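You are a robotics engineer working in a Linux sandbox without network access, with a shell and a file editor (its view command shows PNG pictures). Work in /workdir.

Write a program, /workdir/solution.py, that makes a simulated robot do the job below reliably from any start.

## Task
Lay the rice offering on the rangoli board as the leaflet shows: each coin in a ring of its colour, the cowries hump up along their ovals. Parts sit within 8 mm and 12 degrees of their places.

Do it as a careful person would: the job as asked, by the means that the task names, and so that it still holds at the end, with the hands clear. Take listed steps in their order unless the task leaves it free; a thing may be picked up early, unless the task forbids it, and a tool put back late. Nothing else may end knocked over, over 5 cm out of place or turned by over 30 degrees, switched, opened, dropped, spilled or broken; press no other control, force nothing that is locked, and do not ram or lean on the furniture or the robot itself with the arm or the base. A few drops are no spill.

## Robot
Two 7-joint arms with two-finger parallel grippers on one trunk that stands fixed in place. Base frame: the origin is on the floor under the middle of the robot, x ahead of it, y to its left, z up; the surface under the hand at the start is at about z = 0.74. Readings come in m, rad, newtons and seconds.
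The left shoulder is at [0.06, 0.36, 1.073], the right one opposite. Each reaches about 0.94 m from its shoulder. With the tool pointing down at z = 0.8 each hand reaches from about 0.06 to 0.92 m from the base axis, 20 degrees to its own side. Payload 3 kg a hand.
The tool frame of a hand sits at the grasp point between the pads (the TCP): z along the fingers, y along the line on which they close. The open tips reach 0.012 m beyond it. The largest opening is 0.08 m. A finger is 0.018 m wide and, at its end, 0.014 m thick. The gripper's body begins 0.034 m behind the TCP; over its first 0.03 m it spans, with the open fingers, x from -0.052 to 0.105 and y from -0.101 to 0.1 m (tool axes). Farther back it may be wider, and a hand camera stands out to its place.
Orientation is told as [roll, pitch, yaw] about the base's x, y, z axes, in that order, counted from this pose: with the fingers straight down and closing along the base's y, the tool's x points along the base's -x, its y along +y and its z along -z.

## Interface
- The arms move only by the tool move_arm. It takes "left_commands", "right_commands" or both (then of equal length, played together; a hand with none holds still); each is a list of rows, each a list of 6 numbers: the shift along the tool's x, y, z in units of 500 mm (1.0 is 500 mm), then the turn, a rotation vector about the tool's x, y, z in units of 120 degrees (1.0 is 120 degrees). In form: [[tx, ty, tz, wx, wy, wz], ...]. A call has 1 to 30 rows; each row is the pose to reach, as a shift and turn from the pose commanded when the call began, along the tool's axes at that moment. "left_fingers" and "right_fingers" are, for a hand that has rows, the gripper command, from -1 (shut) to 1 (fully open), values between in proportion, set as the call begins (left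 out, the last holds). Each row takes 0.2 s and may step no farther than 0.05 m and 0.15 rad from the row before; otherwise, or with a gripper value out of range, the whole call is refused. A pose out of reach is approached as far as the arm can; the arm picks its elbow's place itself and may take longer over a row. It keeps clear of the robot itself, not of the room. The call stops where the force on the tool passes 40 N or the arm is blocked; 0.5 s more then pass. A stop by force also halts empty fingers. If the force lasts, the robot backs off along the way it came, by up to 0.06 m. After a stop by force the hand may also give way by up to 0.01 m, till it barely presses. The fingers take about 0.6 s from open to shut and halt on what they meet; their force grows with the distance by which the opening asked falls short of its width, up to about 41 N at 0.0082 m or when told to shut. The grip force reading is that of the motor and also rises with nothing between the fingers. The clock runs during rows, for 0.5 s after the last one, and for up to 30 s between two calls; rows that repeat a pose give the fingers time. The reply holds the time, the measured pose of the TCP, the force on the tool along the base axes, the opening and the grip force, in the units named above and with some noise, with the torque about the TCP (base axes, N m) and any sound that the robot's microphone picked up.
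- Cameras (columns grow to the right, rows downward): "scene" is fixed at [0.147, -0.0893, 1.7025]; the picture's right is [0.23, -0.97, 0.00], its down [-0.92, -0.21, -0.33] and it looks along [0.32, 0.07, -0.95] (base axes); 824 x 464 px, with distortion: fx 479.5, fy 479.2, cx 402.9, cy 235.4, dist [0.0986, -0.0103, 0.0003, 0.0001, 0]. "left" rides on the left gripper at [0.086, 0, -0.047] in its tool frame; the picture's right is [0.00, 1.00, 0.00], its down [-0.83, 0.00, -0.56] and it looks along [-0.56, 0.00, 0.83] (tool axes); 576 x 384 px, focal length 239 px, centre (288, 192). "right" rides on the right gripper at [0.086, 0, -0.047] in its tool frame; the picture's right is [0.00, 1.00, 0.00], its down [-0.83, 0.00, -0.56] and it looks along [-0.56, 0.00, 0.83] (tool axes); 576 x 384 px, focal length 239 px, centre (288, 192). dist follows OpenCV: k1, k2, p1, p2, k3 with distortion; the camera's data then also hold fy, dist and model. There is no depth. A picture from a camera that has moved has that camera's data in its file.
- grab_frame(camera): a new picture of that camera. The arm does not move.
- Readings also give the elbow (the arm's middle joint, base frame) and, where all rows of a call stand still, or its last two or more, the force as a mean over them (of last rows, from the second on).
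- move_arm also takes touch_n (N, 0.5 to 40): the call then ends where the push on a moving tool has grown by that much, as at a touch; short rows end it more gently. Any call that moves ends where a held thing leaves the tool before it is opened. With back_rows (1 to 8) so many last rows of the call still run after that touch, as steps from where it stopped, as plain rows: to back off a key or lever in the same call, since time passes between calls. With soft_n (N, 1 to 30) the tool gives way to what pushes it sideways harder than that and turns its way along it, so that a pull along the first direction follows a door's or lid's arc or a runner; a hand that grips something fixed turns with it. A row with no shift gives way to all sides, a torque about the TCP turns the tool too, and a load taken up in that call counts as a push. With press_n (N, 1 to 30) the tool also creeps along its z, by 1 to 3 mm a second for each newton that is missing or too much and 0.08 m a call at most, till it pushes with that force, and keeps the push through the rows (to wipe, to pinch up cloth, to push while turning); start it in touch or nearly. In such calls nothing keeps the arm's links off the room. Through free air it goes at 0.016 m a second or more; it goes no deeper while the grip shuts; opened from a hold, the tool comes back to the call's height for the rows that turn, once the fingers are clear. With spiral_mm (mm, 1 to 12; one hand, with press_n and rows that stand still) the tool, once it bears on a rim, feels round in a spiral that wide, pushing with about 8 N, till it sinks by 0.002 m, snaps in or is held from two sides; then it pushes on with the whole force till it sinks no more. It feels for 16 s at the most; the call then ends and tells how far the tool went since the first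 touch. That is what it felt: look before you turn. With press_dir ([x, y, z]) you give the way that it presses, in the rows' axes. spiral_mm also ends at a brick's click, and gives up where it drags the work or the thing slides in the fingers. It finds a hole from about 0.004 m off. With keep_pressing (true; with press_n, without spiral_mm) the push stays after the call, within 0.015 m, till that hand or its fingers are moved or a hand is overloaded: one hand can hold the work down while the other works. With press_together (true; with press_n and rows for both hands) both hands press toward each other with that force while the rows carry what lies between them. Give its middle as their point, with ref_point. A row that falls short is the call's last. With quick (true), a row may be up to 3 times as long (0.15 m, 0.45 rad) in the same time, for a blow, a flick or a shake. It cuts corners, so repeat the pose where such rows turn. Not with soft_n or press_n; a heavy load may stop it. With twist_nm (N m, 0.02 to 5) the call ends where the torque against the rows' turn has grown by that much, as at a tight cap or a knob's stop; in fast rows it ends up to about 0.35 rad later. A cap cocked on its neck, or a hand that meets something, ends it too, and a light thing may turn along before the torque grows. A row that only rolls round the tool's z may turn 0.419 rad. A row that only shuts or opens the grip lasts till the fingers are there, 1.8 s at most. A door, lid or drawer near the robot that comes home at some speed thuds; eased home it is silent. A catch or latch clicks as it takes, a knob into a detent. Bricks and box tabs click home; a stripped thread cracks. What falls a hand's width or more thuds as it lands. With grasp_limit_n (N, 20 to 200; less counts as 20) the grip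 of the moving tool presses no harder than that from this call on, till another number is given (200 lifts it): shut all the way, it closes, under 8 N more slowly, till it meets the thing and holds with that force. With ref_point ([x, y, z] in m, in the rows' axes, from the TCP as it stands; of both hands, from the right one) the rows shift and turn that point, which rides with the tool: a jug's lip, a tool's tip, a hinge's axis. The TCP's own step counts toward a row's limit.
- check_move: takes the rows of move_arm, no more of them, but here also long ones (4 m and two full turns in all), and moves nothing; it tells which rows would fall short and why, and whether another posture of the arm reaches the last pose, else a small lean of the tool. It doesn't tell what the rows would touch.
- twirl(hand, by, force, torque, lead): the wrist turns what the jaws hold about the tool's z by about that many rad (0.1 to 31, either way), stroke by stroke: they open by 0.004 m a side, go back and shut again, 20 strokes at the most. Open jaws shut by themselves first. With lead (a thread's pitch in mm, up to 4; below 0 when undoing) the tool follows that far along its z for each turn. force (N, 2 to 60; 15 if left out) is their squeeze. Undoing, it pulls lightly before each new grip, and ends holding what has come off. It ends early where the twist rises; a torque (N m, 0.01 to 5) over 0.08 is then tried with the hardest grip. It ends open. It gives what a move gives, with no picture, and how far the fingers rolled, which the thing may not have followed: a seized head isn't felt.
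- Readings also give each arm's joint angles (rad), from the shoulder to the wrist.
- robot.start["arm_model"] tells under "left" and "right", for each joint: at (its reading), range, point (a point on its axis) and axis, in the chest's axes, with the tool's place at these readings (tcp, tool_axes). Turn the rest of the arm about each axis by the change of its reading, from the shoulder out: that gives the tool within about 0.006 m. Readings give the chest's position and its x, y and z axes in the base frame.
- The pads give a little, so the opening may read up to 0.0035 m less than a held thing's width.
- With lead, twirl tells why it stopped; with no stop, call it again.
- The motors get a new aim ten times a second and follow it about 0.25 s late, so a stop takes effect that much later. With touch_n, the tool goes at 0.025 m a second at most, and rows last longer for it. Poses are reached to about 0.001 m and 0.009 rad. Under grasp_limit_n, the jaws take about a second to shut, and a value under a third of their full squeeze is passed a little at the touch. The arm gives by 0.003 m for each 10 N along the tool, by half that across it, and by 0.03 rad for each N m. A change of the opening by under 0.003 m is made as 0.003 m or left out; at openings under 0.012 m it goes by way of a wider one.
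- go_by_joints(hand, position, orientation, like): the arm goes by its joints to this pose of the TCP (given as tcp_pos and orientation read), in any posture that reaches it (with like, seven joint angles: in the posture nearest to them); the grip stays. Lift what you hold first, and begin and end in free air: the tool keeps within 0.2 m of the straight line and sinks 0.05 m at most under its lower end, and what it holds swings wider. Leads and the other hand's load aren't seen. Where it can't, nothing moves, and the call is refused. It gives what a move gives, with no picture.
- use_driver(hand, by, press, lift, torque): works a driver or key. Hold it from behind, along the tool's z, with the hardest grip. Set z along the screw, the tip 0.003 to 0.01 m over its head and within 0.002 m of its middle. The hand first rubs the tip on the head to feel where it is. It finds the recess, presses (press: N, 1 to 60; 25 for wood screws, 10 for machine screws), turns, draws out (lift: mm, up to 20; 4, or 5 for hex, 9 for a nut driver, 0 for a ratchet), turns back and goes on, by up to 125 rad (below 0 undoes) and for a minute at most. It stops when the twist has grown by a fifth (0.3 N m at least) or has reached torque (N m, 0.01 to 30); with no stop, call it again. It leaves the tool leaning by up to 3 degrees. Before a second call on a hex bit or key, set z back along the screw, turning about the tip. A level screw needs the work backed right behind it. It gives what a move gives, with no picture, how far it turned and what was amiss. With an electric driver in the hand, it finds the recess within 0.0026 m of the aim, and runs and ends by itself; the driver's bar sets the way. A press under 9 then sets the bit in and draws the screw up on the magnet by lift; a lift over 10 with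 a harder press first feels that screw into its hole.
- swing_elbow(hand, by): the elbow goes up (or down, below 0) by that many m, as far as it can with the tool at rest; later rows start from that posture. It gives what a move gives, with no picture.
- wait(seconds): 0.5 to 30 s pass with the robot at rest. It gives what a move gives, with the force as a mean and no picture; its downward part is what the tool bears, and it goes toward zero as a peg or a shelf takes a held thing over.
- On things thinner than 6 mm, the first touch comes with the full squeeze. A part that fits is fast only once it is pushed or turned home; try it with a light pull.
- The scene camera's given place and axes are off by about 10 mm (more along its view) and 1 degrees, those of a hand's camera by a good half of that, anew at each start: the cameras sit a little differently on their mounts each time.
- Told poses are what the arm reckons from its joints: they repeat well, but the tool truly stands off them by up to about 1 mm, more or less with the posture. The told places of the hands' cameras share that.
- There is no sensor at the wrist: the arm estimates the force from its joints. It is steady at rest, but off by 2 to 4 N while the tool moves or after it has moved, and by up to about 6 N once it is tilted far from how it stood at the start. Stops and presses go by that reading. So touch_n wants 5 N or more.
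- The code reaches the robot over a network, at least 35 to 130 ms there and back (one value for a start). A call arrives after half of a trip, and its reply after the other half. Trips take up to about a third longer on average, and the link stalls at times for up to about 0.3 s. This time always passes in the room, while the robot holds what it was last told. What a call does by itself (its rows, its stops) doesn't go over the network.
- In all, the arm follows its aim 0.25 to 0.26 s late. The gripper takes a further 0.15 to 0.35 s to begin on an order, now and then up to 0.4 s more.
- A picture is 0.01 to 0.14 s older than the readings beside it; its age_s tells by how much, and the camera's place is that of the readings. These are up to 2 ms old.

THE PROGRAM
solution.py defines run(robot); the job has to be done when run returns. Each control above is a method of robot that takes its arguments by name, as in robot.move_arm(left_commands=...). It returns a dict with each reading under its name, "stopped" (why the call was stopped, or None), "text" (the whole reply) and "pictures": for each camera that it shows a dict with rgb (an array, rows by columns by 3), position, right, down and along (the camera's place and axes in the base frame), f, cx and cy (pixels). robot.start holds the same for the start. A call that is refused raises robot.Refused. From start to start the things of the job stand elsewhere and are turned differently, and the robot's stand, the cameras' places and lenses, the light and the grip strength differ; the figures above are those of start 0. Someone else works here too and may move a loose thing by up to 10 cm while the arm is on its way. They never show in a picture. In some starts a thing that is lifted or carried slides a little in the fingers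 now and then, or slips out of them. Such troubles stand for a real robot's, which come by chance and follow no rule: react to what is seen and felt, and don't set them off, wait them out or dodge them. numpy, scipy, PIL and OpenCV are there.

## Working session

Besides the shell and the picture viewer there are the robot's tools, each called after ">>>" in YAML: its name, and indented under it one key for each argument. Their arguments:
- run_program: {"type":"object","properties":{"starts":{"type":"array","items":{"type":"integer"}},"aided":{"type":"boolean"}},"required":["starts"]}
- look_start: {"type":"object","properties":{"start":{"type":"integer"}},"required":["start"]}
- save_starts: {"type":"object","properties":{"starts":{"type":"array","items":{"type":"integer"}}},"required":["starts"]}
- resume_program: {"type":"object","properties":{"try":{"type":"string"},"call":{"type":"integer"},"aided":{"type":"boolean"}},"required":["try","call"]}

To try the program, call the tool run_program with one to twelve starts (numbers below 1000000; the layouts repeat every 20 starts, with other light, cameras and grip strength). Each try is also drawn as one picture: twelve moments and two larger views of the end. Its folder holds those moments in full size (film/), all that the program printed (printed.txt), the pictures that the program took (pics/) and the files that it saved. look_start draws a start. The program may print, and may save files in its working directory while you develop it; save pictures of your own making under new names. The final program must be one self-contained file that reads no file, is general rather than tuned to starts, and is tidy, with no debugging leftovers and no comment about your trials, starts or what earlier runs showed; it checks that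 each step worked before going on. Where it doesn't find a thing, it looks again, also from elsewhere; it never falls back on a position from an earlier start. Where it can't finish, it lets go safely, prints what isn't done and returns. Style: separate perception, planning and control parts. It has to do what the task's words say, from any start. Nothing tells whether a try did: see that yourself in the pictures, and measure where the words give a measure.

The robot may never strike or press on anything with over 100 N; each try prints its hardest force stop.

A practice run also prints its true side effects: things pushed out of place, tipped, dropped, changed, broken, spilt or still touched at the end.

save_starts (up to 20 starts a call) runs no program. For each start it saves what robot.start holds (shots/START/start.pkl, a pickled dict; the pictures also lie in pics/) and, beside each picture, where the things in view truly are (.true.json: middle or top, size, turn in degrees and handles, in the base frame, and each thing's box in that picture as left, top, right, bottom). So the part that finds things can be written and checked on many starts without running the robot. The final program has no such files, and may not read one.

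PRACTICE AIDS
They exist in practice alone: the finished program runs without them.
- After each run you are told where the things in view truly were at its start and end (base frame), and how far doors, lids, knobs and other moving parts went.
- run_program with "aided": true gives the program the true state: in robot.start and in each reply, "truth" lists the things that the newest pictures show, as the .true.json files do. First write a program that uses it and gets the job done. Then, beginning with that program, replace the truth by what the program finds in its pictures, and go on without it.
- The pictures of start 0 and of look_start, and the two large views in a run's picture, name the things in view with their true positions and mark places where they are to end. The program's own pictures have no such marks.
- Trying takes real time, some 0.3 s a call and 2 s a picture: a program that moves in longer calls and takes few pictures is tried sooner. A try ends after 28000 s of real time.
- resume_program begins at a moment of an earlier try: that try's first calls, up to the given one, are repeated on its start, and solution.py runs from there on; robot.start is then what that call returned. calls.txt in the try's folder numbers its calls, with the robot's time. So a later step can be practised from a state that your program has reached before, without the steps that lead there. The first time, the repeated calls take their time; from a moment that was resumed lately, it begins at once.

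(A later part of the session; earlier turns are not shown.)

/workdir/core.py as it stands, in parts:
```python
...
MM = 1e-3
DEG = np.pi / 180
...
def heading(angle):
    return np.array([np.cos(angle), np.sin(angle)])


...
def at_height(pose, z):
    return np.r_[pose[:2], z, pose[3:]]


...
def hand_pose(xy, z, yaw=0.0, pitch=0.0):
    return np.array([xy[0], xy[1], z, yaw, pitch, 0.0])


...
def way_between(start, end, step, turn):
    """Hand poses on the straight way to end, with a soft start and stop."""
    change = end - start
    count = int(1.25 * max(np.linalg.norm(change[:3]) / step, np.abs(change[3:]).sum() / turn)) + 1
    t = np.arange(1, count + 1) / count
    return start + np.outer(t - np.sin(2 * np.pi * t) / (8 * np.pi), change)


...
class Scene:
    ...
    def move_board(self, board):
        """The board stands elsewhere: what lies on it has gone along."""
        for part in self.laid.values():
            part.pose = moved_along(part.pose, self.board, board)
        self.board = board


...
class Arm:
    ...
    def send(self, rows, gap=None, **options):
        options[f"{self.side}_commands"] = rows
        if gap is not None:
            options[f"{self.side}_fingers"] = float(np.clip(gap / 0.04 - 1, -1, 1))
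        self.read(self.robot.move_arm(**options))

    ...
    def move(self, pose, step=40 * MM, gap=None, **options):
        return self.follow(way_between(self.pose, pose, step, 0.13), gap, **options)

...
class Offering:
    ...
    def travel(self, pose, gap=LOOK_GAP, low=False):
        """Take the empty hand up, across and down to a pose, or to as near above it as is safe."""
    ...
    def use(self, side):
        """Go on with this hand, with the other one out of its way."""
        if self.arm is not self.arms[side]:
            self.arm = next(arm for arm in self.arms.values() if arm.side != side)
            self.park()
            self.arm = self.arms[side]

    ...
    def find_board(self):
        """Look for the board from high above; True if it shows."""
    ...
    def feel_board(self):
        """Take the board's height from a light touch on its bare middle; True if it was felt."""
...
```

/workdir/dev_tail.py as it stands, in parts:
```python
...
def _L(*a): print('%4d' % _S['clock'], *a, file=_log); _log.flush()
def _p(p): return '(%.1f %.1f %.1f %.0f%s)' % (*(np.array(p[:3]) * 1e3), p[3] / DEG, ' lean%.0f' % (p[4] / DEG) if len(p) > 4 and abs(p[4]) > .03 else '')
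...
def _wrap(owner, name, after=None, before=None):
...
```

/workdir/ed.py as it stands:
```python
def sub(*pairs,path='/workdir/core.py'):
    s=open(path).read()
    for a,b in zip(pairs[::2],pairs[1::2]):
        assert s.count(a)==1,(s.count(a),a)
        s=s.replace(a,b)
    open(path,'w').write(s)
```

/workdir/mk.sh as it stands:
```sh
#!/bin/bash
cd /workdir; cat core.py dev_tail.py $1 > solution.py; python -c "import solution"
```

```bash
cd /workdir; python ev.py 041; grep -c "BLOCKER\|PUSH" runs/041_*/log.txt | grep -v ":0"; grep -B7 -A5 "passed its" runs/041_start140/log.txt | cut -c1-160; grep "stop " runs/041_*/log.txt | awk '$2>40' | grep -v "left the tool" | cut -c5-130 | head -20
```

```text
041_start128 max 3.2mm (stool) 1.0deg tilt 0 |  483 END calls 260 cpu 42 missing [] | 
041_start136 max 3.5mm (cowrie on the gold side) 7.0deg tilt 0 |  497 END calls 264 cpu 56 missing [] | 
041_start137 max 4.3mm (near silver coin) 2.0deg tilt 0 |  564 END calls 296 cpu 70 missing [] | 321:inspect False 465:FAILED
041_start138 max 3.2mm (stool) 2.0deg tilt 0 |  463 END calls 252 cpu 38 missing [] | 
041_start139 max 4.1mm (leaf) 1.0deg tilt 0 |  535 END calls 287 cpu 49 missing [] | 321:inspect False 514:UNSEEN
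041_start140 max 3.0mm (cowrie on the silver side) 3.0deg tilt 0 |  704 END calls 334 cpu 121 missing [] | 28:passed its limit 233:LOST 263:REJECT 446:LOST 460:TILT 461:TILT 461:inspect False 461:TILT 479:TILT 580:UNSEEN 580:inspect False
041_start141 max 2.8mm (cowrie on the silver side) 3.0deg tilt 0 |  475 END calls 260 cpu 40 missing [] | 213:REJECT
041_start142 max 4.0mm (blossom at the leaf's base) 1.0deg tilt 0 |  613 END calls 316 cpu 97 missing [] | 120:LOST 132:REJECT 132:touchdown 249:LOST
041_start143 max 2.3mm (blossom at the leaf's tip) 1.0deg tilt 0 |  475 END calls 272 cpu 41 missing [] | 
041_start65 max 3.0mm (blossom at the leaf's base) 1.0deg tilt 0 |  641 END calls 312 cpu 93 missing [] | 364:LOST 440:UNSEEN 440:TILT 455:TILT 455:REJECT 506:REJECT 515:swing
  28      stop : the force on the tool passed its limit a z760.6 F [1.4, 2.5, 0.6]
  30      stop : the force on the tool changed by as much z760.6 F [-2.1, 0.6, 9.5]
  44    fit calibrate_camera #18 leaflet (740.0 -22.4 740.6 5) 0.65 
  44  SURVEY #18 flower(505.8 -292.5 740.6 93)1.16| err -2.2 -0.5 z740 dyaw -0; cup(426.5 -248.0 745.6 93)1.46| err -0.5 -0.0 z745; leaf(502.1 -291.0 757.6 273)
  44 CAL True leaflet [723. -38.] right (557.7 -30.1 760.6 -90) | err -1.3 0.9 z740 dyaw 0 [-1. -6.  7.]
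  71    fit calibrate_camera #27 leaflet (741.7 -22.6 740.6 5) 0.66 
/041_start136/log.txt: 260      stop : the force on the tool changed by as much z767.4 F [1.6, -0.5, 2.1]
/041_start136/log.txt: 262      stop : the force on the tool changed by as much z767.3 F [1.5, 0.3, 1.6]
/041_start139/log.txt: 255      stop : the force on the tool changed by as much z761.9 F [-0.4, 1.3, -0.5]
/041_start140/log.txt: 367      stop : the force on the tool changed by as much z761.7 F [2.1, 1.0, 1.0]
/041_start140/log.txt: 511      stop : the force on the tool changed by as much z789.3 F [0.4, 0.3, 0.4]
/041_start141/log.txt: 207      stop : the force on the tool changed by as much z765.4 F [0.5, -1.4, 2.6]
/041_start141/log.txt: 208      stop : the force on the tool changed by as much z765.9 F [0.6, -0.8, 0.4]
/041_start141/log.txt: 332      stop : the force on the tool changed by as much z780.3 F [-1.1, -0.1, 1.3]
/041_start141/log.txt: 334      stop : the force on the tool changed by as much z780.3 F [-0.8, 0.0, 1.2]
/041_start142/log.txt: 140      stop : the force on the tool changed by as much z760.0 F [-0.4, -0.1, -1.0]
/041_start143/log.txt: 200      stop : the force on the tool changed by as much z761.9 F [0.1, -0.8, 1.8]
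/041_start65/log.txt: 435      stop : the force on the tool changed by as much z807.5 F [2.2, 0.1, 3.1]
/041_start65/log.txt: 436      stop : the force on the tool changed by as much z807.5 F [2.4, 0.9, 3.2]
```

```bash
cd /workdir; cat > touch_tail.py <<'E'

def _do(j):
    j.use('right'); j.find_board(); j.feel_board(); a=j.arm; b=j.scene.board; rng=np.random.default_rng(0); res=Counter(); 
    for i in range(24):
        for name,step,gap,roll in (('1.2',1.2,20,0),('0.5',.5,20,0),('2.0',2.,20,0),('1.2roll',1.2,20,4),('1.2shut',1.2,2,0)):
            p=hand_pose(b,b[2]+(3.5+rng.random()*1.2)*MM); p[5]=roll*DEG
            a.move(at_height(p,b[2]+8*MM),gap=gap*MM); a.move(p)
            rows=a.rows(way_between(a.pose,at_height(p,b[2]-8*MM),step*MM,.13))[:28]
            a.send(rows+2*[rows[-1]],touch_n=6)
            res[name,'limit' if 'its limit' in (a.stopped or '') else 'touch' if a.stopped else 'none']+=1
    print(sorted(res.items()))
Offering.do_all=_do
E
./mk.sh touch_tail.py
```

```text
(no output)
```

>>> run_program:
  starts: [140,121]
  aided: true

```text
start 140: the program ran to its end; ended at 538 s after 370 calls; force stops 6, the hardest at 45 N; side effects: none; picture: runs/042_start140/film.png
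truly, at the start (base frame, m): painted rangoli board middle [0.559, -0.031, 0.75], turned -90.0 degrees; large gold coin middle [0.451, 0.263, 0.755], turned -91.0 degrees; large gold coin middle [0.555, 0.261, 0.755], turned -91.0 degrees; large silver coin middle [0.607, 0.26, 0.755], turned -91.0 degrees; large silver coin middle [0.503, 0.262, 0.755], turned -91.0 degrees; large money cowrie middle [0.45, 0.192, 0.753], turned -91.0 degrees; large money cowrie middle [0.502, 0.19, 0.753], turned 89.0 degrees; large money cowrie middle [0.554, 0.189, 0.753], turned -91.0 degrees; large money cowrie middle [0.606, 0.187, 0.753], turned 89.0 degrees; double jasmine blossom middle [0.43, -0.302, 0.753], turned -87.0 degrees; double jasmine blossom middle [0.432, -0.35, 0.753], turned -87.0 degrees; oblong brass stool middle [0.575, -0.289, 0.76], turned -87.0 degrees; narrow betel leaf middle [0.503, -0.292, 0.754], turned -87.0 degrees; heaped rice cup middle [0.427, -0.248, 0.759], turned -87.0 degrees; coin and shell tray middle [0.528, 0.226, 0.747], turned -91.0 degrees; leaf and flower tray middle [0.508, -0.292, 0.748], turned -87.0 degrees
truly, at the end (base frame, m): painted rangoli board middle [0.559, -0.03, 0.75], turned -90.0 degrees; large gold coin middle [0.451, 0.263, 0.755], turned -91.0 degrees; large gold coin middle [0.555, 0.261, 0.755], turned -91.0 degrees; large silver coin middle [0.607, 0.26, 0.755], turned -91.0 degrees; large silver coin middle [0.503, 0.262, 0.755], turned -91.0 degrees; large money cowrie middle [0.45, 0.192, 0.753], turned -91.0 degrees; large money cowrie middle [0.502, 0.19, 0.753], turned 89.0 degrees; large money cowrie middle [0.554, 0.189, 0.753], turned -91.0 degrees; large money cowrie middle [0.606, 0.187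, 0.753], turned 89.0 degrees; double jasmine blossom middle [0.43, -0.302, 0.753], turned -87.0 degrees; double jasmine blossom middle [0.432, -0.35, 0.753], turned -87.0 degrees; oblong brass stool middle [0.575, -0.289, 0.76], turned -87.0 degrees; narrow betel leaf middle [0.503, -0.292, 0.754], turned -87.0 degrees; heaped rice cup middle [0.427, -0.248, 0.759], turned -87.0 degrees; leaf and flower tray middle [0.508, -0.292, 0.748], turned -87.0 degrees; coin and shell tray middle [0.528, 0.226, 0.747], turned -91.0 degrees
[(('0.5', 'limit'), 2), (('0.5', 'touch'), 22), (('1.2', 'limit'), 3), (('1.2', 'touch'), 21), (('1.2roll', 'touch'), 24), (('1.2shut', 'touch'), 24), (('2.0', 'limit'), 1), (('2.0', 'touch'), 23)]
Not done: far gold coin, near gold coin, far silver coin, near silver coin, far cowrie, cowrie on the silver side, cowrie on the gold side, near cowrie, stool, leaf, cup, blossom at the leaf's tip, blossom at the leaf's base.

start 121: the program ran to its end; ended at 545 s after 371 calls; force stops 2, the hardest at 40 N; side effects: none; picture: runs/042_start121/film.png
truly, at the start (base frame, m): painted rangoli board middle [0.541, -0.025, 0.75], turned -100.0 degrees; large gold coin middle [0.453, 0.268, 0.755], turned -90.0 degrees; large gold coin middle [0.557, 0.268, 0.755], turned -90.0 degrees; large silver coin middle [0.609, 0.269, 0.755], turned -90.0 degrees; large silver coin middle [0.505, 0.268, 0.755], turned -90.0 degrees; large money cowrie middle [0.454, 0.196, 0.753], turned -90.0 degrees; large money cowrie middle [0.506, 0.196, 0.753], turned 90.0 degrees; large money cowrie middle [0.558, 0.197, 0.753], turned -90.0 degrees; large money cowrie middle [0.61, 0.196, 0.753], turned 90.0 degrees; double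 jasmine blossom middle [0.417, -0.306, 0.753], turned -90.0 degrees; double jasmine blossom middle [0.417, -0.354, 0.753], turned -90.0 degrees; oblong brass stool middle [0.563, -0.299, 0.76], turned -90.0 degrees; narrow betel leaf middle [0.491, -0.299, 0.754], turned -90.0 degrees; heaped rice cup middle [0.416, -0.252, 0.759], turned -90.0 degrees; leaf and flower tray middle [0.495, -0.3, 0.748], turned -90.0 degrees; coin and shell tray middle [0.532, 0.232, 0.747], turned -90.0 degrees
truly, at the end (base frame, m): painted rangoli board middle [0.541, -0.025, 0.75], turned -99.0 degrees; large gold coin middle [0.453, 0.268, 0.755], turned -90.0 degrees; large gold coin middle [0.557, 0.268, 0.755], turned -90.0 degrees; large silver coin middle [0.609, 0.269, 0.755], turned -90.0 degrees; large silver coin middle [0.505, 0.268, 0.755], turned -90.0 degrees; large money cowrie middle [0.454, 0.196, 0.753], turned -90.0 degrees; large money cowrie middle [0.506, 0.196, 0.753], turned 90.0 degrees; large money cowrie middle [0.558, 0.197, 0.753], turned -90.0 degrees; large money cowrie middle [0.61, 0.196, 0.753], turned 90.0 degrees; double jasmine blossom middle [0.417, -0.306, 0.753], turned -90.0 degrees; double jasmine blossom middle [0.417, -0.354, 0.753], turned -90.0 degrees; oblong brass stool middle [0.563, -0.299, 0.76], turned -90.0 degrees; narrow betel leaf middle [0.491, -0.299, 0.754], turned -90.0 degrees; heaped rice cup middle [0.416, -0.252, 0.759], turned -90.0 degrees; leaf and flower tray middle [0.495, -0.3, 0.748], turned -90.0 degrees; coin and shell tray middle [0.532, 0.232, 0.747], turned -90.0 degrees
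[(('0.5', 'touch'), 24), (('1.2', 'limit'), 1), (('1.2', 'touch'), 23), (('1.2roll', 'touch'), 24), (('1.2shut', 'touch'), 24), (('2.0', 'touch'), 24)]
Not done: far gold coin, near gold coin, far silver coin, near silver coin, far cowrie, cowrie on the silver side, cowrie on the gold side, near cowrie, stool, leaf, cup, blossom at the leaf's tip, blossom at the leaf's base.
```

```bash
cd /workdir; python - <<'E'
from ed import sub
sub('''self.travel(hand_pose(board, board[2] + 30 * MM), gap=20 * MM)''','''self.travel(hand_pose(board, board[2] + 30 * MM), gap=2 * MM)''')
E
cat > move_tail.py <<'E'

# belief perturbation: the board is believed to stand elsewhere (as if it had been moved)
_rng = np.random.default_rng()
_when = dict(n=0, at=sorted(_rng.choice(np.arange(1, 13), 3, replace=False)), first=True)
def _shift(j, why):
    sc = j.scene; d = _rng.uniform(.03, .1); a = _rng.choice([0, np.pi]) + _rng.uniform(-.25, .25)
    if a < 1 and sc.board[0] + d > sc.leaflet[0] - .13: a += np.pi
    new = sc.board + np.r_[d * heading(a), 0, _rng.uniform(-5, 5) * DEG]
    _L('  MOVED belief', why, _p(sc.board), '->', _p(new)); sc.move_board(new)
def _after_feel(r, j):
    if _when['first']: _when['first'] = False; _shift(j, 'feel')
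_wrap(Offering, 'feel_board', _after_feel)
def _before_lay(j, p):
    _when['n'] += 1
    if _when['n'] in _when['at']: _shift(j, p.name)
_wrap(Offering, 'lay', before=_before_lay)
E
./mk.sh move_tail.py
```

```text
(no output)
```

>>> run_program:
  starts: [144,145,146,148]
  aided: true

```text
start 144: the program ran to its end; ended at 2619 s after 1083 calls; force stops 0; side effects: offer flower broken; offer flower broken; picture: runs/043_start144/film.png
truly, at the start (base frame, m): painted rangoli board middle [0.536, 0.019, 0.75], turned -86.0 degrees; large gold coin middle [0.412, 0.312, 0.755], turned -90.0 degrees; large gold coin middle [0.516, 0.312, 0.755], turned -90.0 degrees; large silver coin middle [0.568, 0.312, 0.755], turned -90.0 degrees; large silver coin middle [0.464, 0.312, 0.755], turned -90.0 degrees; large money cowrie middle [0.412, 0.241, 0.753], turned -90.0 degrees; large money cowrie middle [0.464, 0.24, 0.753], turned 90.0 degrees; large money cowrie middle [0.516, 0.24, 0.753], turned -90.0 degrees; large money cowrie middle [0.568, 0.239, 0.753], turned 90.0 degrees; double jasmine blossom middle [0.458, -0.27, 0.753], turned -85.0 degrees; double jasmine blossom middle [0.462, -0.318, 0.753], turned -85.0 degrees; oblong brass stool middle [0.603, -0.251, 0.76], turned -85.0 degrees; narrow betel leaf middle [0.531, -0.258, 0.754], turned -85.0 degrees; heaped rice cup middle [0.453, -0.216, 0.759], turned -85.0 degrees; coin and shell tray middle [0.49, 0.276, 0.747], turned -90.0 degrees; leaf and flower tray middle [0.535, -0.257, 0.748], turned -85.0 degrees
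truly, at the end (base frame, m): painted rangoli board middle [0.539, 0.02, 0.75], turned -85.0 degrees; large gold coin middle [0.438, 0.107, 0.761], turned -86.0 degrees; large gold coin middle [0.623, 0.12, 0.761], turned -131.0 degrees; large silver coin middle [0.637, -0.066, 0.761], turned -131.0 degrees; large silver coin middle [0.452, -0.079, 0.761], turned -83.0 degrees; large money cowrie middle [0.44, 0.013, 0.769], turned -85.0 degrees; large money cowrie middle [0.53, 0.12, 0.769], turned 4.0 degrees; large money cowrie middle [0.546, -0.079, 0.769], turned -175.0 degrees; large money cowrie middle [0.638, 0.029, 0.769], turned 94.0 degrees; double jasmine blossom middle [0.536, 0.062, 0.799], turned 144.0 degrees; double jasmine blossom middle [0.51, -0.081, 0.768], turned -75.0 degrees; oblong brass stool middle [0.54, 0.021, 0.775], turned -86.0 degrees; narrow betel leaf middle [0.538, 0.016, 0.787], turned -84.0 degrees; heaped rice cup middle [0.539, 0.022, 0.806], turned -86.0 degrees; leaf and flower tray middle [0.536, -0.257, 0.748], turned -85.0 degrees; coin and shell tray middle [0.49, 0.276, 0.747], turned -90.0 degrees
solution.py:1130: RuntimeWarning: invalid value encountered in arcsin
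  yield grip, yaw, np.arcsin(abs(heading(yaw + np.pi / 2) @ axes[:2, 2]))
Postponed: the blossom is out of reach.
Postponed: no blossom was found.
Postponed: no blossom was found.
Not done: blossom at the leaf's tip, blossom at the leaf's base.

start 145: the program ran to its end; ended at 638 s after 335 calls; force stops 0; side effects: none; picture: runs/043_start145/film.png
truly, at the start (base frame, m): painted rangoli board middle [0.58, -0.034, 0.75], turned -88.0 degrees; large gold coin middle [0.487, 0.266, 0.755], turned -90.0 degrees; large gold coin middle [0.591, 0.266, 0.755], turned -90.0 degrees; large silver coin middle [0.643, 0.266, 0.755], turned -90.0 degrees; large silver coin middle [0.539, 0.266, 0.755], turned -90.0 degrees; large money cowrie middle [0.487, 0.194, 0.753], turned -90.0 degrees; large money cowrie middle [0.539, 0.194, 0.753], turned 90.0 degrees; large money cowrie middle [0.591, 0.194, 0.753], turned -90.0 degrees; large money cowrie middle [0.643, 0.194, 0.753], turned 90.0 degrees; double jasmine blossom middle [0.5, -0.3, 0.753], turned -96.0 degrees; double jasmine blossom middle [0.494, -0.347, 0.753], turned -96.0 degrees; oblong brass stool middle [0.645, -0.31, 0.76], turned -96.0 degrees; narrow betel leaf middle [0.574, -0.302, 0.754], turned -96.0 degrees; heaped rice cup middle [0.506, -0.246, 0.759], turned -96.0 degrees; coin and shell tray middle [0.565, 0.23, 0.747], turned -90.0 degrees; leaf and flower tray middle [0.578, -0.302, 0.748], turned -96.0 degrees
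truly, at the end (base frame, m): painted rangoli board middle [0.58, -0.034, 0.75], turned -88.0 degrees; large gold coin middle [0.485, 0.057, 0.761], turned -78.0 degrees; large gold coin middle [0.67, 0.062, 0.761], turned -88.0 degrees; large silver coin middle [0.675, -0.124, 0.761], turned -133.0 degrees; large silver coin middle [0.487, -0.13, 0.761], turned -88.0 degrees; large money cowrie middle [0.477, -0.036, 0.769], turned -89.0 degrees; large money cowrie middle [0.576, 0.065, 0.769], turned 1.0 degrees; large money cowrie middle [0.582, -0.134, 0.769], turned -178.0 degrees; large money cowrie middle [0.678, -0.031, 0.769], turned 92.0 degrees; double jasmine blossom middle [0.581, -0.071, 0.799], turned -134.0 degrees; double jasmine blossom middle [0.579, 0.005, 0.799], turned -89.0 degrees; oblong brass stool middle [0.58, -0.033, 0.775], turned -88.0 degrees; narrow betel leaf middle [0.58, -0.037, 0.787], turned -89.0 degrees; heaped rice cup middle [0.579, -0.032, 0.806], turned -88.0 degrees; leaf and flower tray middle [0.578, -0.302, 0.748], turned -96.0 degrees; coin and shell tray middle [0.565, 0.23, 0.747], turned -90.0 degrees
The offering is laid.

start 146: the program ran to its end; ended at 1264 s after 570 calls; force stops 0; side effects: none; picture: runs/043_start146/film.png
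truly, at the start (base frame, m): painted rangoli board middle [0.649, 0.007, 0.75], turned -90.0 degrees; large gold coin middle [0.53, 0.299, 0.755], turned -80.0 degrees; large gold coin middle [0.633, 0.317, 0.755], turned -80.0 degrees; large silver coin middle [0.684, 0.326, 0.755], turned -80.0 degrees; large silver coin middle [0.582, 0.308, 0.755], turned -80.0 degrees; large money cowrie middle [0.543, 0.228, 0.753], turned -80.0 degrees; large money cowrie middle [0.594, 0.237, 0.753], turned 100.0 degrees; large money cowrie middle [0.645, 0.246, 0.753], turned -80.0 degrees; large money cowrie middle [0.697, 0.255, 0.753], turned 100.0 degrees; double jasmine blossom middle [0.55, -0.259, 0.753], turned -84.0 degrees; double jasmine blossom middle [0.555, -0.307, 0.753], turned -84.0 degrees; oblong brass stool middle [0.694, -0.237, 0.76], turned -84.0 degrees; narrow betel leaf middle [0.622, -0.245, 0.754], turned -84.0 degrees; heaped rice cup middle [0.544, -0.206, 0.759], turned -84.0 degrees; leaf and flower tray middle [0.627, -0.245, 0.748], turned -84.0 degrees; coin and shell tray middle [0.613, 0.277, 0.747], turned -80.0 degrees
truly, at the end (base frame, m): painted rangoli board middle [0.649, 0.007, 0.75], turned -90.0 degrees; large gold coin middle [0.557, 0.1, 0.761], turned -91.0 degrees; large gold coin middle [0.743, 0.1, 0.761], turned -46.0 degrees; large silver coin middle [0.742, -0.088, 0.761], turned -91.0 degrees; large silver coin middle [0.553, -0.087, 0.761], turned -90.0 degrees; large money cowrie middle [0.55, 0.008, 0.769], turned -90.0 degrees; large money cowrie middle [0.648, -0.093, 0.769], turned -179.0 degrees; large money cowrie middle [0.649, 0.107, 0.769], turned -1.0 degrees; large money cowrie middle [0.75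, 0.007, 0.769], turned 95.0 degrees; double jasmine blossom middle [0.649, -0.031, 0.8], turned -45.0 degrees; double jasmine blossom middle [0.65, 0.045, 0.799], turned -90.0 degrees; oblong brass stool middle [0.651, 0.004, 0.775], turned -90.0 degrees; narrow betel leaf middle [0.65, 0.004, 0.788], turned -90.0 degrees; heaped rice cup middle [0.65, 0.009, 0.806], turned -88.0 degrees; coin and shell tray middle [0.613, 0.277, 0.747], turned -80.0 degrees; leaf and flower tray middle [0.627, -0.245, 0.748], turned -84.0 degrees
The offering is laid.

start 148: the program ran to its end; ended at 596 s after 338 calls; force stops 0; side effects: none; picture: runs/043_start148/film.png
truly, at the start (base frame, m): painted rangoli board middle [0.646, 0.025, 0.75], turned -86.0 degrees; large gold coin middle [0.532, 0.307, 0.755], turned -84.0 degrees; large gold coin middle [0.635, 0.318, 0.755], turned -84.0 degrees; large silver coin middle [0.687, 0.323, 0.755], turned -84.0 degrees; large silver coin middle [0.583, 0.312, 0.755], turned -84.0 degrees; large money cowrie middle [0.539, 0.236, 0.753], turned -84.0 degrees; large money cowrie middle [0.591, 0.24, 0.753], turned 96.0 degrees; large money cowrie middle [0.642, 0.246, 0.753], turned -84.0 degrees; large money cowrie middle [0.694, 0.251, 0.753], turned 96.0 degrees; double jasmine blossom middle [0.531, -0.276, 0.753], turned -79.0 degrees; double jasmine blossom middle [0.541, -0.324, 0.753], turned -79.0 degrees; oblong brass stool middle [0.673, -0.242, 0.76], turned -79.0 degrees; narrow betel leaf middle [0.603, -0.256, 0.754], turned -79.0 degrees; heaped rice cup middle [0.521, -0.223, 0.759], turned -79.0 degrees; coin and shell tray middle [0.613, 0.279, 0.747], turned -84.0 degrees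; leaf and flower tray middle [0.607, -0.256, 0.748], turned -79.0 degrees
truly, at the end (base frame, m): painted rangoli board middle [0.646, 0.025, 0.75], turned -86.0 degrees; large gold coin middle [0.545, 0.112, 0.761], turned -86.0 degrees; large gold coin middle [0.733, 0.125, 0.761], turned -131.0 degrees; large silver coin middle [0.746, -0.062, 0.761], turned -41.0 degrees; large silver coin middle [0.56, -0.075, 0.761], turned -86.0 degrees; large money cowrie middle [0.548, 0.018, 0.768], turned -87.0 degrees; large money cowrie middle [0.654, -0.075, 0.768], turned -176.0 degrees; large money cowrie middle [0.638, 0.123, 0.768], turned 4.0 degrees; large money cowrie middle [0.745, 0.032, 0.769], turned 93.0 degrees; double jasmine blossom middle [0.648, -0.013, 0.799], turned -131.0 degrees; double jasmine blossom middle [0.643, 0.061, 0.799], turned -84.0 degrees; oblong brass stool middle [0.646, 0.025, 0.775], turned -85.0 degrees; narrow betel leaf middle [0.646, 0.021, 0.787], turned -86.0 degrees; heaped rice cup middle [0.645, 0.026, 0.806], turned -85.0 degrees; coin and shell tray middle [0.613, 0.279, 0.747], turned -84.0 degrees; leaf and flower tray middle [0.607, -0.256, 0.748], turned -79.0 degrees
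The offering is laid.
```

```bash
cd /workdir; python ev.py 043 | cut -c1-330; grep -n "MOVED\|CAL" runs/043_*/log.txt | cut -c10-150; echo; awk '/== blossom/{f=1} f' runs/043_start144/log.txt | grep -v "ask \|fit review" | cut -c1-170 | head -70
```

```text
043_start144 max 70.9mm (blossom at the leaf's tip) 1.0deg tilt 0 | 2619 END calls 1083 cpu 694 missing ["blossom at the leaf's tip", "blossom at the leaf's b | 231:inspect False 280:inspect False 327:UNSEEN 327:inspect False 495:UNSEEN 495:inspect False 562:touchdown 606:FAILED 661:touchdown 676:FAILED 730:UNSEEN 730:inspect Fa
043_start145 max 3.8mm (near cowrie) 1.0deg tilt 0 |  637 END calls 335 cpu 82 missing [] | 173:TILT 176:UNSEEN 176:TILT 176:inspect False 176:TILT 191:TILT 191:touchdown
043_start146 max 3.6mm (stool) 5.0deg tilt 0 | 1263 END calls 570 cpu 240 missing [] | 258:REJECT 259:short 259:note 259:short 261:inspect False 339:REJECT 524:inspect False 565:touchdown 580:FAILED 607:touchdown 633:FAILED 659:touchdown 685:FAILED 710:touchdown 732:FAILED 757:touchdown 784:FAILED 810:touchdown 831:FAILED 856:to
043_start148 max 1.9mm (blossom at the leaf's base) 1.0deg tilt 0 |  595 END calls 338 cpu 43 missing [] | 278:REJECT
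start144/log.txt:3:  29   MOVED belief feel (525.0 10.0 760.1 -87) -> (460.5 8.9 760.1 -84)
start144/log.txt:4:  44 CAL False leaflet [673.  10.] right (460.5 8.9 760.1 -84) | err -75.5 -10.1 z740 dyaw 2 [0. 0. 0.]
start144/log.txt:9:  87 CAL True leaflet [685.  10.] right (536.8 19.0 760.3 -86) | err 0.8 0.0 z740 dyaw -0 [ 7.  7. 10.]
start144/log.txt:12: 113 CAL True leaflet [684.  10.] left (535.8 19.2 760.3 -86) | err -0.2 0.2 z740 dyaw -0 [-1.  2. 10.]
start144/log.txt:52: 199   MOVED belief near silver coin (535.8 19.2 760.3 -86) -> (456.6 37.0 760.3 -87)
start144/log.txt:67: 226   MOVED belief near silver coin (536.0 18.6 760.3 -86) -> (477.5 30.8 760.3 -82)
start144/log.txt:152: 685   MOVED belief near silver coin (536.6 18.7 760.3 -86) -> (460.1 25.2 760.3 -85)
start145/log.txt:3:  30   MOVED belief feel (577.5 -25.0 760.2 -87) -> (527.4 -31.7 760.2 -90)
start145/log.txt:4:  44 CAL False leaflet [726. -25.] right (527.4 -31.7 760.2 -90) | err -52.6 2.3 z740 dyaw -2 [0. 0. 0.]
start145/log.txt:9:  87 CAL True leaflet [730. -25.] right (579.6 -32.7 760.1 -88) | err -0.4 1.3 z740 dyaw -0 [-7. -4.  9.]
start145/log.txt:12: 112 CAL True leaflet [729. -25.] left (579.1 -32.3 760.1 -88) | err -0.9 1.7 z740 dyaw -0 [ 3.  1. 11.]
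start145/log.txt:26: 147   MOVED belief near gold coin (579.1 -32.3 760.1 -88) -> (549.3 -36.9 760.1 -87)
start145/log.txt:136: 416   MOVED belief stool (578.5 -32.6 760.1 -88) -> (480.6 -36.8 760.1 -85)
start145/log.txt:151: 447   MOVED belief stool (579.1 -32.4 760.1 -88) -> (513.1 -26.1 760.1 -92)
start146/log.txt:2:  28   MOVED belief feel (647.5 7.5 760.5 -90) -> (584.4 3.6 760.5 -89)
start146/log.txt:3:  43 CAL False leaflet [796.   8.] right (584.4 3.6 760.5 -89) | err -64.6 -3.4 z740 dyaw 1 [0. 0. 0.]
start146/log.txt:8:  87 CAL True leaflet [809.   8.] right (650.0 8.1 760.4 -90) | err 1.0 1.1 z740 dyaw -0 [0. 2. 5.]
start146/log.txt:11: 113 CAL True leaflet [808.   8.] left (649.0 7.5 760.4 -90) | err -0.0 0.5 z740 dyaw -0 [ 1. -3. -1.]
start146/log.txt:25: 146   MOVED belief near gold coin (649.0 7.5 760.4 -90) -> (612.4 0.3 760.4 -89)
start146/log.txt:80: 258   MOVED belief far cowrie (648.5 7.1 760.4 -90) -> (618.5 13.3 760.4 -90)
start146/log.txt:161: 493   MOVED belief leaf (649.4 7.7 760.4 -90) -> (598.5 17.9 760.4 -95)
start148/log.txt:2:  28   MOVED belief feel (642.5 22.5 760.0 -84) -> (612.0 21.9 760.0 -80)
start148/log.txt:3:  42 CAL False leaflet [791.  22.] right (612.0 21.9 760.0 -80) | err -34.0 -3.1 z740 dyaw 6 [0. 0. 0.]
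start148/log.txt:8:  85 CAL True leaflet [791.  22.] right (645.3 25.5 760.3 -86) | err -0.7 0.5 z740 dyaw 0 [ 0. -0.  4.]
start148/log.txt:11: 110 CAL True leaflet [793.  22.] left (646.5 24.7 760.3 -86) | err 0.5 -0.3 z740 dyaw 0 [-5.  1. -0.]
start148/log.txt:78: 248   MOVED belief cowrie on the silver side (646.5 24.7 760.3 -86) -> (604.6 20.6 760.3 -87)
start148/log.txt:92: 276   MOVED belief cowrie on the silver side (646.5 24.4 760.3 -86) -> (608.2 18.4 760.3 -83)
start148/log.txt:154: 372   MOVED belief stool (646.9 24.5 760.3 -86) -> (552.5 5.4 760.3 -87)

1298 == blossom at the leaf's tip (542.2 -16.8 792.3 -85)
1311   examine #572 blossom NONE
1322    fit inspect #575 blossom (496.5 -62.1 760.3 0) 0.68 | err 2.5 -2.1 z760
1324    fit inspect #577 blossom (495.4 -57.1 760.3 0) 0.59 | err 1.4 2.9 z760
1324    tri z 761.2 mismatch 5.1
1324   inspect False (495.4 -57.1 760.3 0) | err 1.4 2.9 z760
1326  SURVEY #579 flower(534.3 -256.8 740.3 95)1.20| err -1.7 0.2 z740 dyaw 0; shell (489.7 276.0 740.3 90)1.30| err -0.3 0.0 z740 dyaw 0; blosso(460.1 -265.4 745.3 95)0.
1326 == blossom at the leaf's tip (542.2 -16.8 792.3 -85)
1344   examine #587 blossom (461.0 -266.0 743.1 100) tilt 93 @149 1.25 | err 1.0 1.0 z745
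1344   plan right (457.6 -271.5 753.5 59 lean38) (539.6 -20.2 799.0 53 lean-34) open 40 cost 24.6 
1386   pick True (457.7 -271.4 753.5 58 lean38) gap 24.7 1.0N
1392    board share 0.54 shift 0.4
1392   carry True (539.5 -20.4 846.1 53 lean-34) gap 24.7 0.2N
1401   put (539.9 -19.6 798.8 53 lean-34) gap 35.8
1403    board share 0.51 shift 0.6
1403    fit check #604 blossom (545.1 -18.9 792.3 95) 0.74 | err 4.1 3.1 z783 TILT 90
1403   REJECT [3.6 0. ]
1403 == blossom at the leaf's tip (542.2 -16.8 792.3 -85)
1421   examine #613 blossom (541.3 -21.1 793.3 95) tilt 90 @150 1.13 | err 0.3 0.9 z783 TILT 90
1421   REJECT [4.5 0. ]
1421 == blossom at the leaf's base (536.0 59.0 792.3 -85)
1453   examine #621 blossom (541.3 -22.0 791.9 97) tilt 80 @-33 1.16 | err 0.3 0.0 z783 TILT 90
1453   plan right (542.2 -20.5 795.3 57 lean-16) (536.7 55.1 801.1 100 lean58) open 40 cost 7.9 
1500      stop : the held thing left the tool; the comman z794.6 F [-3.0, -1.8, 3.1]
1500   pick True (542.3 -21.0 795.1 57 lean-16) gap 24.7 1.9N
1507    board share 0.75 shift 0.7
1507   carry True (535.9 55.4 845.9 100 lean58) gap 24.7 1.5N
1515   put (536.7 54.3 801.3 100 lean58) gap 35.8
1517    board share 0.74 shift 1.1
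1517    fit check #644 blossom (537.8 65.3 792.3 140) 0.77 | err 0.8 3.3 z791
1517   REJECT [6.6 0. ]
1517 == blossom at the leaf's base (536.0 59.0 792.3 -85)
1536   examine #653 blossom (537.8 63.0 790.3 138) tilt 88 @-2 1.22 | err 0.8 1.0 z791
1536   REJECT [4.9 0. ]
1536   plan right (537.9 65.5 797.4 88 lean-22) (536.0 58.5 801.1 90 lean58) open 40 cost 11.8 
1572   pick True (538.0 64.6 797.2 89 lean-22) gap 25.0 0.5N
1578    board share 0.74 shift 0.9
1578   carry True (536.0 58.6 846.9 90 lean58) gap 25.0 0.5N
1587   put (536.3 58.5 801.6 90 lean58) gap 36.0
1590    board share 0.75 shift 0.6
1590    fit check #669 blossom (545.0 65.4 792.3 140) 0.21 UNSEEN | err 11.0 3.4 z783 TILT 90
1590 == blossom at the leaf's base (536.0 59.0 792.3 -85)
1609   examine #678 blossom (535.3 62.8 792.5 138) tilt 93 @178 1.40 | err 1.3 0.8 z783 TILT 90
1609   REJECT [3.9 0. ]
1609      unreach right hand would fall short: row 4, 5, 6, 7 (row 4: the arm is stretched; short by 0.013 m and 0.524 rad; another posture of the arm reaches the last po
1609      unreach right hand would fall short: row 4, 5, 6, 7 (row 4: the arm is stretched; short by 0.013 m and 0.524 rad; another posture of the arm reaches the last po
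1609      unreach right hand would fall short: row 4, 5, 6, 7 (row 4: the arm is stretched; short by 0.013 m and 0.524 rad; another posture of the arm reaches the last po
1634   plan left (535.1 57.3 800.7 88 lean58) (536.0 58.9 798.5 -90 lean-34) open 40 cost 19.0 
1660      stop : the held thing left the tool; the comman z795.3 F [-0.6, -2.5, 0.1]
1660   pick True (534.8 57.5 801.0 88 lean58) gap 25.0 0.7N
1674    board share 0.42 shift 0.5
1674   carry True (535.6 58.3 842.3 -90 lean-34) gap 25.0 1.3N
1682   put (536.2 59.2 798.0 -90 lean-34) gap 36.0
1685    board share 0.44 shift 0.6
1685    fit check #706 blossom (536.8 58.1 792.3 -40) 0.77 | err 0.8 -0.9 z791
1685   REJECT [1.2 0. ]
1685 == blossom at the leaf's base (536.0 59.0 792.3 -85)
1703   examine #715 blossom (536.0 58.1 790.2 -29) tilt 72 @-14 1.13 | err 0.0 -0.9 z791
1703   REJECT [2.3 0. ]
1703   plan left (537.7 64.7 794.0 76 lean-8) (535.6 58.0 801.1 64 lean58) open 40 cost 17.7 
1737   pick True (537.5 64.3 794.2 76 lean-8) gap 25.2 1.1N
1742    board share 0.73 shift 0.3
1742   carry True (535.3 58.0 840.7 65 lean58) gap 25.2 1.5N
1749   put (535.8 58.1 801.5 65 lean58) gap 36.2
1752    board share 0.75 shift 0.4
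1752    fit check #729 blossom (533.7 60.7 792.3 -40) 0.61 | err 0.7 1.7 z783 TILT 56
1752   REJECT [2.9 0. ]
1752 == blossom at the leaf's base (536.0 59.0 792.3 -85)
1766   examine #737 blossom (532.9 59.9 794.9 -50) tilt 69 @166 1.12 | err -0.1 0.9 z783 TILT 56
1766   REJECT [4.2 0. ]
```

```bash
cd /workdir; sed -n '52,215p' runs/043_start144/log.txt | grep -v "ask \|fit review\|board share" | cut -c1-150 | sed 's/  */ /g' | head -120
```

```text
 199 MOVED belief near silver coin (535.8 19.2 760.3 -86) -> (456.6 37.0 760.3 -87)
 199 == near silver coin (368.0 -61.3 760.3 -87)
 202 fit inspect #95 silver coin (464.5 312.9 754.3 90) 1.53 | err 0.5 0.9 z754
 204 fit inspect #97 silver coin (464.1 312.8 754.3 90) 1.43 | err 0.1 0.8 z754
 204 tri z 754.0 mismatch 0.3
 204 inspect True (464.3 312.8 754.3 90) | err 0.3 0.8 z754
 204 plan left (464.3 312.8 752.8 -45) (368.0 -61.3 761.5 -42) open 46 cost 0.9 
 211 pick True (464.5 312.8 752.4 -45) gap 30.7 17.5N
 219 carry True (368.2 -61.3 778.1 -42) gap 30.7 17.0N
 223 put (367.9 -61.9 761.7 -42) gap 40.8
 226 fit check #110 silver coin (357.8 -53.2 760.3 93) 0.89 | err -10.2 8.8 z740
 226 MOVED belief near silver coin (536.0 18.6 760.3 -86) -> (477.5 30.8 760.3 -82)
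 226 == near silver coin (398.1 -75.1 760.3 -82)
 230 fit inspect #112 silver coin (365.4 -59.6 760.3 93) 0.99 | err -2.6 2.4 z740
 231 fit inspect #114 silver coin (355.0 -58.9 760.3 93) 0.73 | err -13.0 3.1 z740
 231 tri z 744.1 mismatch 1.5
 231 inspect False (355.0 -58.9 760.3 93) | err -13.0 3.1 z740
 246 examine #123 silver coin NONE
 257 SURVEY #126 flower(534.3 -256.8 740.3 95)1.20| err -0.7 0.2 z740 dyaw 0; shell (489.7 276.0 740.3 90)1.30| err -0.3 0.0 z740 dyaw 0; silver(367.
 257 == near silver coin (398.1 -75.1 760.3 -82)
 263 SURVEY #128 flower(534.3 -256.8 740.3 95)1.20| err -0.7 0.2 z740 dyaw 0; shell (489.7 276.0 740.3 90)1.30| err -0.3 0.0 z740 dyaw 0; cowrie(411.
 271 SURVEY #131 flower(534.3 -256.8 740.3 95)1.20| err -0.7 0.2 z740 dyaw 0; shell (489.7 276.0 740.3 90)1.30| err -0.3 0.0 z740 dyaw 0; cup(454.1 -
 279 fit inspect #133 silver coin (368.5 -60.1 760.3 0) 1.01 | err 0.5 1.9 z740
 280 fit inspect #135 silver coin (359.4 -56.8 760.3 0) 0.74 | err -8.6 5.2 z740
 280 tri z 746.4 mismatch 0.7
 280 inspect False (359.4 -56.8 760.3 0) | err -8.6 5.2 z740
 295 examine #144 silver coin NONE
 306 SURVEY #147 flower(534.3 -256.8 740.3 95)1.20| err -0.7 0.2 z740 dyaw 0; shell (489.7 276.0 740.3 90)1.30| err -0.3 0.0 z740 dyaw 0; silver(368.
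 306 == near silver coin (398.1 -75.1 760.3 -82)
 314 SURVEY #150 flower(534.3 -256.8 740.3 95)1.20| err -0.7 0.2 z740 dyaw 0; shell (489.7 276.0 740.3 90)1.30| err -0.3 0.0 z740 dyaw 0; cowrie(411.
 327 fit inspect #152 silver coin (438.7 335.2 745.3 90) 0.60 UNSEEN | err 70.7 397.2 z740
 327 inspect False (437.8 333.5 745.3 90) | err 69.8 395.5 z740
 342 examine #160 silver coin NONE
 348 SURVEY #162 flower(534.3 -256.8 740.3 95)1.20| err -0.7 0.2 z740 dyaw 0; shell (489.7 276.0 740.3 90)1.30| err -0.3 0.0 z740 dyaw 0; cowrie(411.
 348 == near silver coin (398.1 -75.1 760.3 -82)
 353 SURVEY #164 flower(534.3 -256.8 740.3 95)1.20| err -0.7 0.2 z740 dyaw 0; shell (489.7 276.0 740.3 90)1.30| err -0.3 0.0 z740 dyaw 0; cowrie(411.
 362 SURVEY #167 flower(534.3 -256.8 740.3 95)1.20| err -0.7 0.2 z740 dyaw 0; shell (489.7 276.0 740.3 90)1.30| err -0.3 0.0 z740 dyaw 0; cup(454.0 -
 383 examine #175 silver coin NONE
 410 fit inspect #177 silver coin (466.1 -315.9 745.3 0) 0.83 | err 98.1 -253.9 z740
 411 fit inspect #179 silver coin (467.1 -315.4 745.3 0) 0.95 | err 99.1 -253.4 z740
 411 tri z 747.0 mismatch 0.6
 411 inspect True (466.6 -315.8 745.3 0) | err 98.6 -253.8 z740
 411 BLOCKER blossom (461.8 -317.3 745.3 95)
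 441 fit inspect #182 blossom (463.7 -316.8 745.3 95) 1.08 | err 1.7 1.2 z745
 442 fit inspect #184 blossom (463.5 -317.0 745.3 95) 1.06 | err 1.5 1.0 z745
 442 tri z 744.8 mismatch 0.0
 442 inspect True (463.6 -316.9 745.3 95) | err 1.6 1.1 z745
 442 plan right (463.6 -316.9 748.7 105) (438.6 -50.5 763.7 98) open 40 cost 31.3 
 473 pick True (463.7 -316.5 748.5 105) gap 25.2 0.9N
 481 carry True (492.2 -59.8 781.0 94) gap 25.2 1.1N
 486 put (492.0 -59.8 763.9 94) gap 36.2
 488 fit check #210 blossom (492.8 -59.4 760.3 84) 0.94 | err 0.8 1.6 z760
 488 == near silver coin (449.7 -81.1 760.3 -86)
 495 fit inspect #212 silver coin (460.0 -301.5 745.3 0) 0.09 UNSEEN | err 92.0 -239.5 z740
 495 inspect False (466.6 -315.8 745.3 0) | err 98.6 -253.8 z740
 511 examine #220 silver coin NONE
 517 SURVEY #222 flower(534.3 -256.8 740.3 95)1.20| err -0.7 0.2 z740 dyaw 0; shell (489.7 276.0 740.3 90)1.30| err -0.3 0.0 z740 dyaw 0; cup(453.8 -
 517 == near silver coin (449.7 -81.1 760.3 -86)
 537 examine #230 silver coin NONE
 561 fit inspect #233 silver coin (462.9 -269.4 745.3 0) 0.78 | err 94.9 -207.4 z740
 562 fit inspect #235 silver coin (463.7 -268.1 745.3 0) 0.95 | err 95.7 -206.1 z740
 562 tri z 747.8 mismatch 0.3
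 562 inspect True (463.3 -268.7 745.3 0) | err 95.3 -206.7 z740
 562 plan right (463.3 -268.7 745.7 -30) (449.7 -81.1 761.5 -26) open 46 cost 16.9 touchdown
 600 stop : the force on the tool changed by as much z745.2 F [-0.2, -3.4, 1.7]
 606 pick FAILED (463.2 -268.6 745.1 -30) gap 45.6 0.1N
 610 SURVEY #246 flower(534.3 -256.8 740.3 95)1.20| err -1.7 0.2 z740 dyaw 0; shell (489.7 276.0 740.3 90)1.30| err -0.3 0.0 z740 dyaw 0; cup(454.3 -
 616 == near silver coin (449.7 -81.1 760.3 -86)
 623 SURVEY #251 flower(534.3 -256.8 740.3 95)1.20| err -1.7 0.2 z740 dyaw 0; shell (489.7 276.0 740.3 90)1.30| err -0.3 0.0 z740 dyaw 0; cowrie(411.
 632 SURVEY #254 flower(534.3 -256.8 740.3 95)1.20| err -1.7 0.2 z740 dyaw 0; shell (489.7 276.0 740.3 90)1.30| err -0.3 0.0 z740 dyaw 0; cup(454.7 -
 651 examine #262 silver coin NONE
 660 fit inspect #265 silver coin (495.4 -56.8 760.3 0) 0.73 | err 127.4 5.2 z740
 661 fit inspect #267 silver coin (496.6 -56.5 760.3 0) 0.85 | err 128.6 5.5 z740
 661 tri z 761.3 mismatch 1.0
 661 inspect True (496.0 -56.6 760.3 0) | err 128.0 5.4 z740
 661 plan right (496.0 -56.6 760.7 45) (449.7 -81.1 761.5 49) open 46 cost 9.2 touchdown
 676 pick FAILED (496.0 -56.3 760.0 45) gap 45.4 0.0N
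 681 SURVEY #276 flower(534.3 -256.8 740.3 95)1.20| err -1.7 0.2 z740 dyaw 0; shell (489.7 276.0 740.3 90)1.30| err -0.3 0.0 z740 dyaw 0; silver(368.
 685 MOVED belief near silver coin (536.6 18.7 760.3 -86) -> (460.1 25.2 760.3 -85)
 685 == near silver coin (375.3 -76.5 760.3 -85)
 692 SURVEY #281 flower(534.3 -256.8 740.3 95)1.20| err -1.7 0.2 z740 dyaw 0; shell (489.7 276.0 740.3 90)1.30| err -0.3 0.0 z740 dyaw 0; cowrie(411.
 700 SURVEY #284 flower(534.3 -256.8 740.3 95)1.20| err -1.7 0.2 z740 dyaw 0; shell (489.7 276.0 740.3 90)1.30| err -0.3 0.0 z740 dyaw 0; cup(454.3 -
 721 examine #292 silver coin NONE
 730 fit inspect #295 silver coin (490.3 -56.9 760.3 0) 0.59 UNSEEN | err 122.3 5.1 z740
 730 inspect False (495.0 -57.9 760.3 0) | err 127.0 4.1 z740
 734 SURVEY #297 flower(534.3 -256.8 740.3 95)1.20| err -1.7 0.2 z740 dyaw 0; shell (489.7 276.0 740.3 90)1.30| err -0.3 0.0 z740 dyaw 0; cup(454.5 -
 734 == near silver coin (375.3 -76.5 760.3 -85)
 742 SURVEY #300 flower(534.3 -256.8 740.3 95)1.20| err -1.7 0.2 z740 dyaw 0; shell (489.7 276.0 740.3 90)1.30| err -0.3 0.0 z740 dyaw 0; cowrie(411.
 750 SURVEY #303 flower(534.3 -256.8 740.3 95)1.20| err -1.7 0.2 z740 dyaw 0; shell (489.7 276.0 740.3 90)1.30| err -0.3 0.0 z740 dyaw 0; cup(454.5 -
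 771 examine #311 silver coin NONE
 784 fit inspect #314 silver coin (463.9 -259.7 745.3 0) 0.60 | err 95.9 -197.7 z740
 785 fit inspect #316 silver coin (462.0 -266.7 745.3 0) 0.71 | err 94.0 -204.7 z740
 785 tri z 731.1 mismatch 2.7
 785 inspect False (462.0 -266.7 745.3 0) | err 94.0 -204.7 z740
 790 SURVEY #319 flower(534.3 -256.8 740.3 95)1.20| err -1.7 0.2 z740 dyaw 0; shell (489.7 276.0 740.3 90)1.30| err -0.3 0.0 z740 dyaw 0; cup(454.2 -
 790 == near silver coin (375.3 -76.5 760.3 -85)
 798 SURVEY #322 flower(534.3 -256.8 740.3 95)1.20| err -1.7 0.2 z740 dyaw 0; shell (489.7 276.0 740.3 90)1.30| err -0.3 0.0 z740 dyaw 0; cowrie(411.
 807 SURVEY #325 flower(534.3 -256.8 740.3 95)1.20| err -1.7 0.2 z740 dyaw 0; shell (489.7 276.0 740.3 90)1.30| err -0.3 0.0 z740 dyaw 0; cup(454.1 -
 814 SURVEY #327 flower(534.3 -256.8 740.3 95)1.20| err -1.7 0.2 z740 dyaw 0; shell (489.7 276.0 740.3 90)1.30| err -0.3 0.0 z740 dyaw 0; cowrie(516.
 825 SURVEY #330 flower(534.3 -256.8 740.3 95)1.20| err -1.7 0.2 z740 dyaw 0; shell (489.7 276.0 740.3 90)1.30| err -0.3 0.0 z740 dyaw 0; cowrie(463.
 834 SURVEY #333 flower(534.3 -256.8 740.3 95)1.20| err -1.7 0.2 z740 dyaw 0; shell (489.7 276.0 740.3 90)1.30| err -0.3 0.0 z740 dyaw 0; cup(454.0 -
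 842 SURVEY #336 flower(534.3 -256.8 740.3 95)1.20| err -1.7 0.2 z740 dyaw 0; shell (489.7 276.0 740.3 90)1.30| err -0.3 0.0 z740 dyaw 0; cowrie(515.
 850 SURVEY #339 flower(534.3 -256.8 740.3 95)1.20| err -1.7 0.2 z740 dyaw 0; shell (489.7 276.0 740.3 90)1.30| err -0.3 0.0 z740 dyaw 0; cup(454.3 -
 858 SURVEY #342 flower(534.3 -256.8 740.3 95)1.20| err -1.7 0.2 z740 dyaw 0; shell (489.7 276.0 740.3 90)1.30| err -0.3 0.0 z740 dyaw 0; cowrie(411.
 865 SURVEY #345 flower(534.3 -256.8 740.3 95)1.20| err -1.7 0.2 z740 dyaw 0; shell (489.7 276.0 740.3 90)1.30| err -0.3 0.0 z740 dyaw 0; leaf(529.7 
 883 examine #353 silver coin NONE
 896 fit inspect #356 silver coin (499.3 -64.7 760.3 0) 0.65 | err 131.3 -2.7 z740
 897 fit inspect #358 silver coin (501.3 -64.6 760.3 0) 0.77 | err 133.3 -2.6 z740
 897 tri z 763.3 mismatch 0.0
 897 inspect True (500.3 -64.6 760.3 0) | err 132.3 -2.6 z740
 897 plan right (500.3 -64.6 760.7 -30) (375.3 -76.5 763.7 -25) open 46 cost 13.4 touchdown
 910 stop : the force on the tool changed by as much z760.1 F [-1.9, -3.1, 3.1]
 915 pick FAILED (500.2 -64.8 760.0 -30) gap 45.8 0.1N
 919 SURVEY #368 flower(534.3 -256.8 740.3 95)1.20| err -1.7 0.2 z740 dyaw 0; shell (489.7 276.0 740.3 90)1.30| err -0.3 0.0 z740 dyaw 0; cup(454.8 -
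 925 == near silver coin (453.4 -79.8 760.3 -85)
 932 SURVEY #374 flower(534.3 -256.8 740.3 95)1.20| err -1.7 0.2 z740 dyaw 0; shell (489.7 276.0 740.3 90)1.30| err -0.3 0.0 z740 dyaw 0; cowrie(515.
 942 SURVEY #377 flower(534.3 -256.8 740.3 95)1.20| err -1.7 0.2 z740 dyaw 0; shell (489.7 276.0 740.3 90)1.30| err -0.3 0.0 z740 dyaw 0; cup(454.7 -
 948 SURVEY #379 flower(534.3 -256.8 740.3 95)1.20; shell (489.7 276.0 740.3 90)1.30| err -0.3 0.0 z740 dyaw 0; cowrie(516.2 241.4 745.3 270)0.99| er
 960 SURVEY #382 flower(534.3 -256.8 740.3 95)1.20| err -1.7 0.2 z740 dyaw 0; shell (489.7 276.0 740.3 90)1.30| err -0.3 0.0 z740 dyaw 0; cowrie(411.
 970 SURVEY #385 flower(534.3 -256.8 740.3 95)1.20| err -1.7 0.2 z740 dyaw 0; shell (489.7 276.0 740.3 90)1.30| err -0.3 0.0 z740 dyaw 0; silver(368.
```

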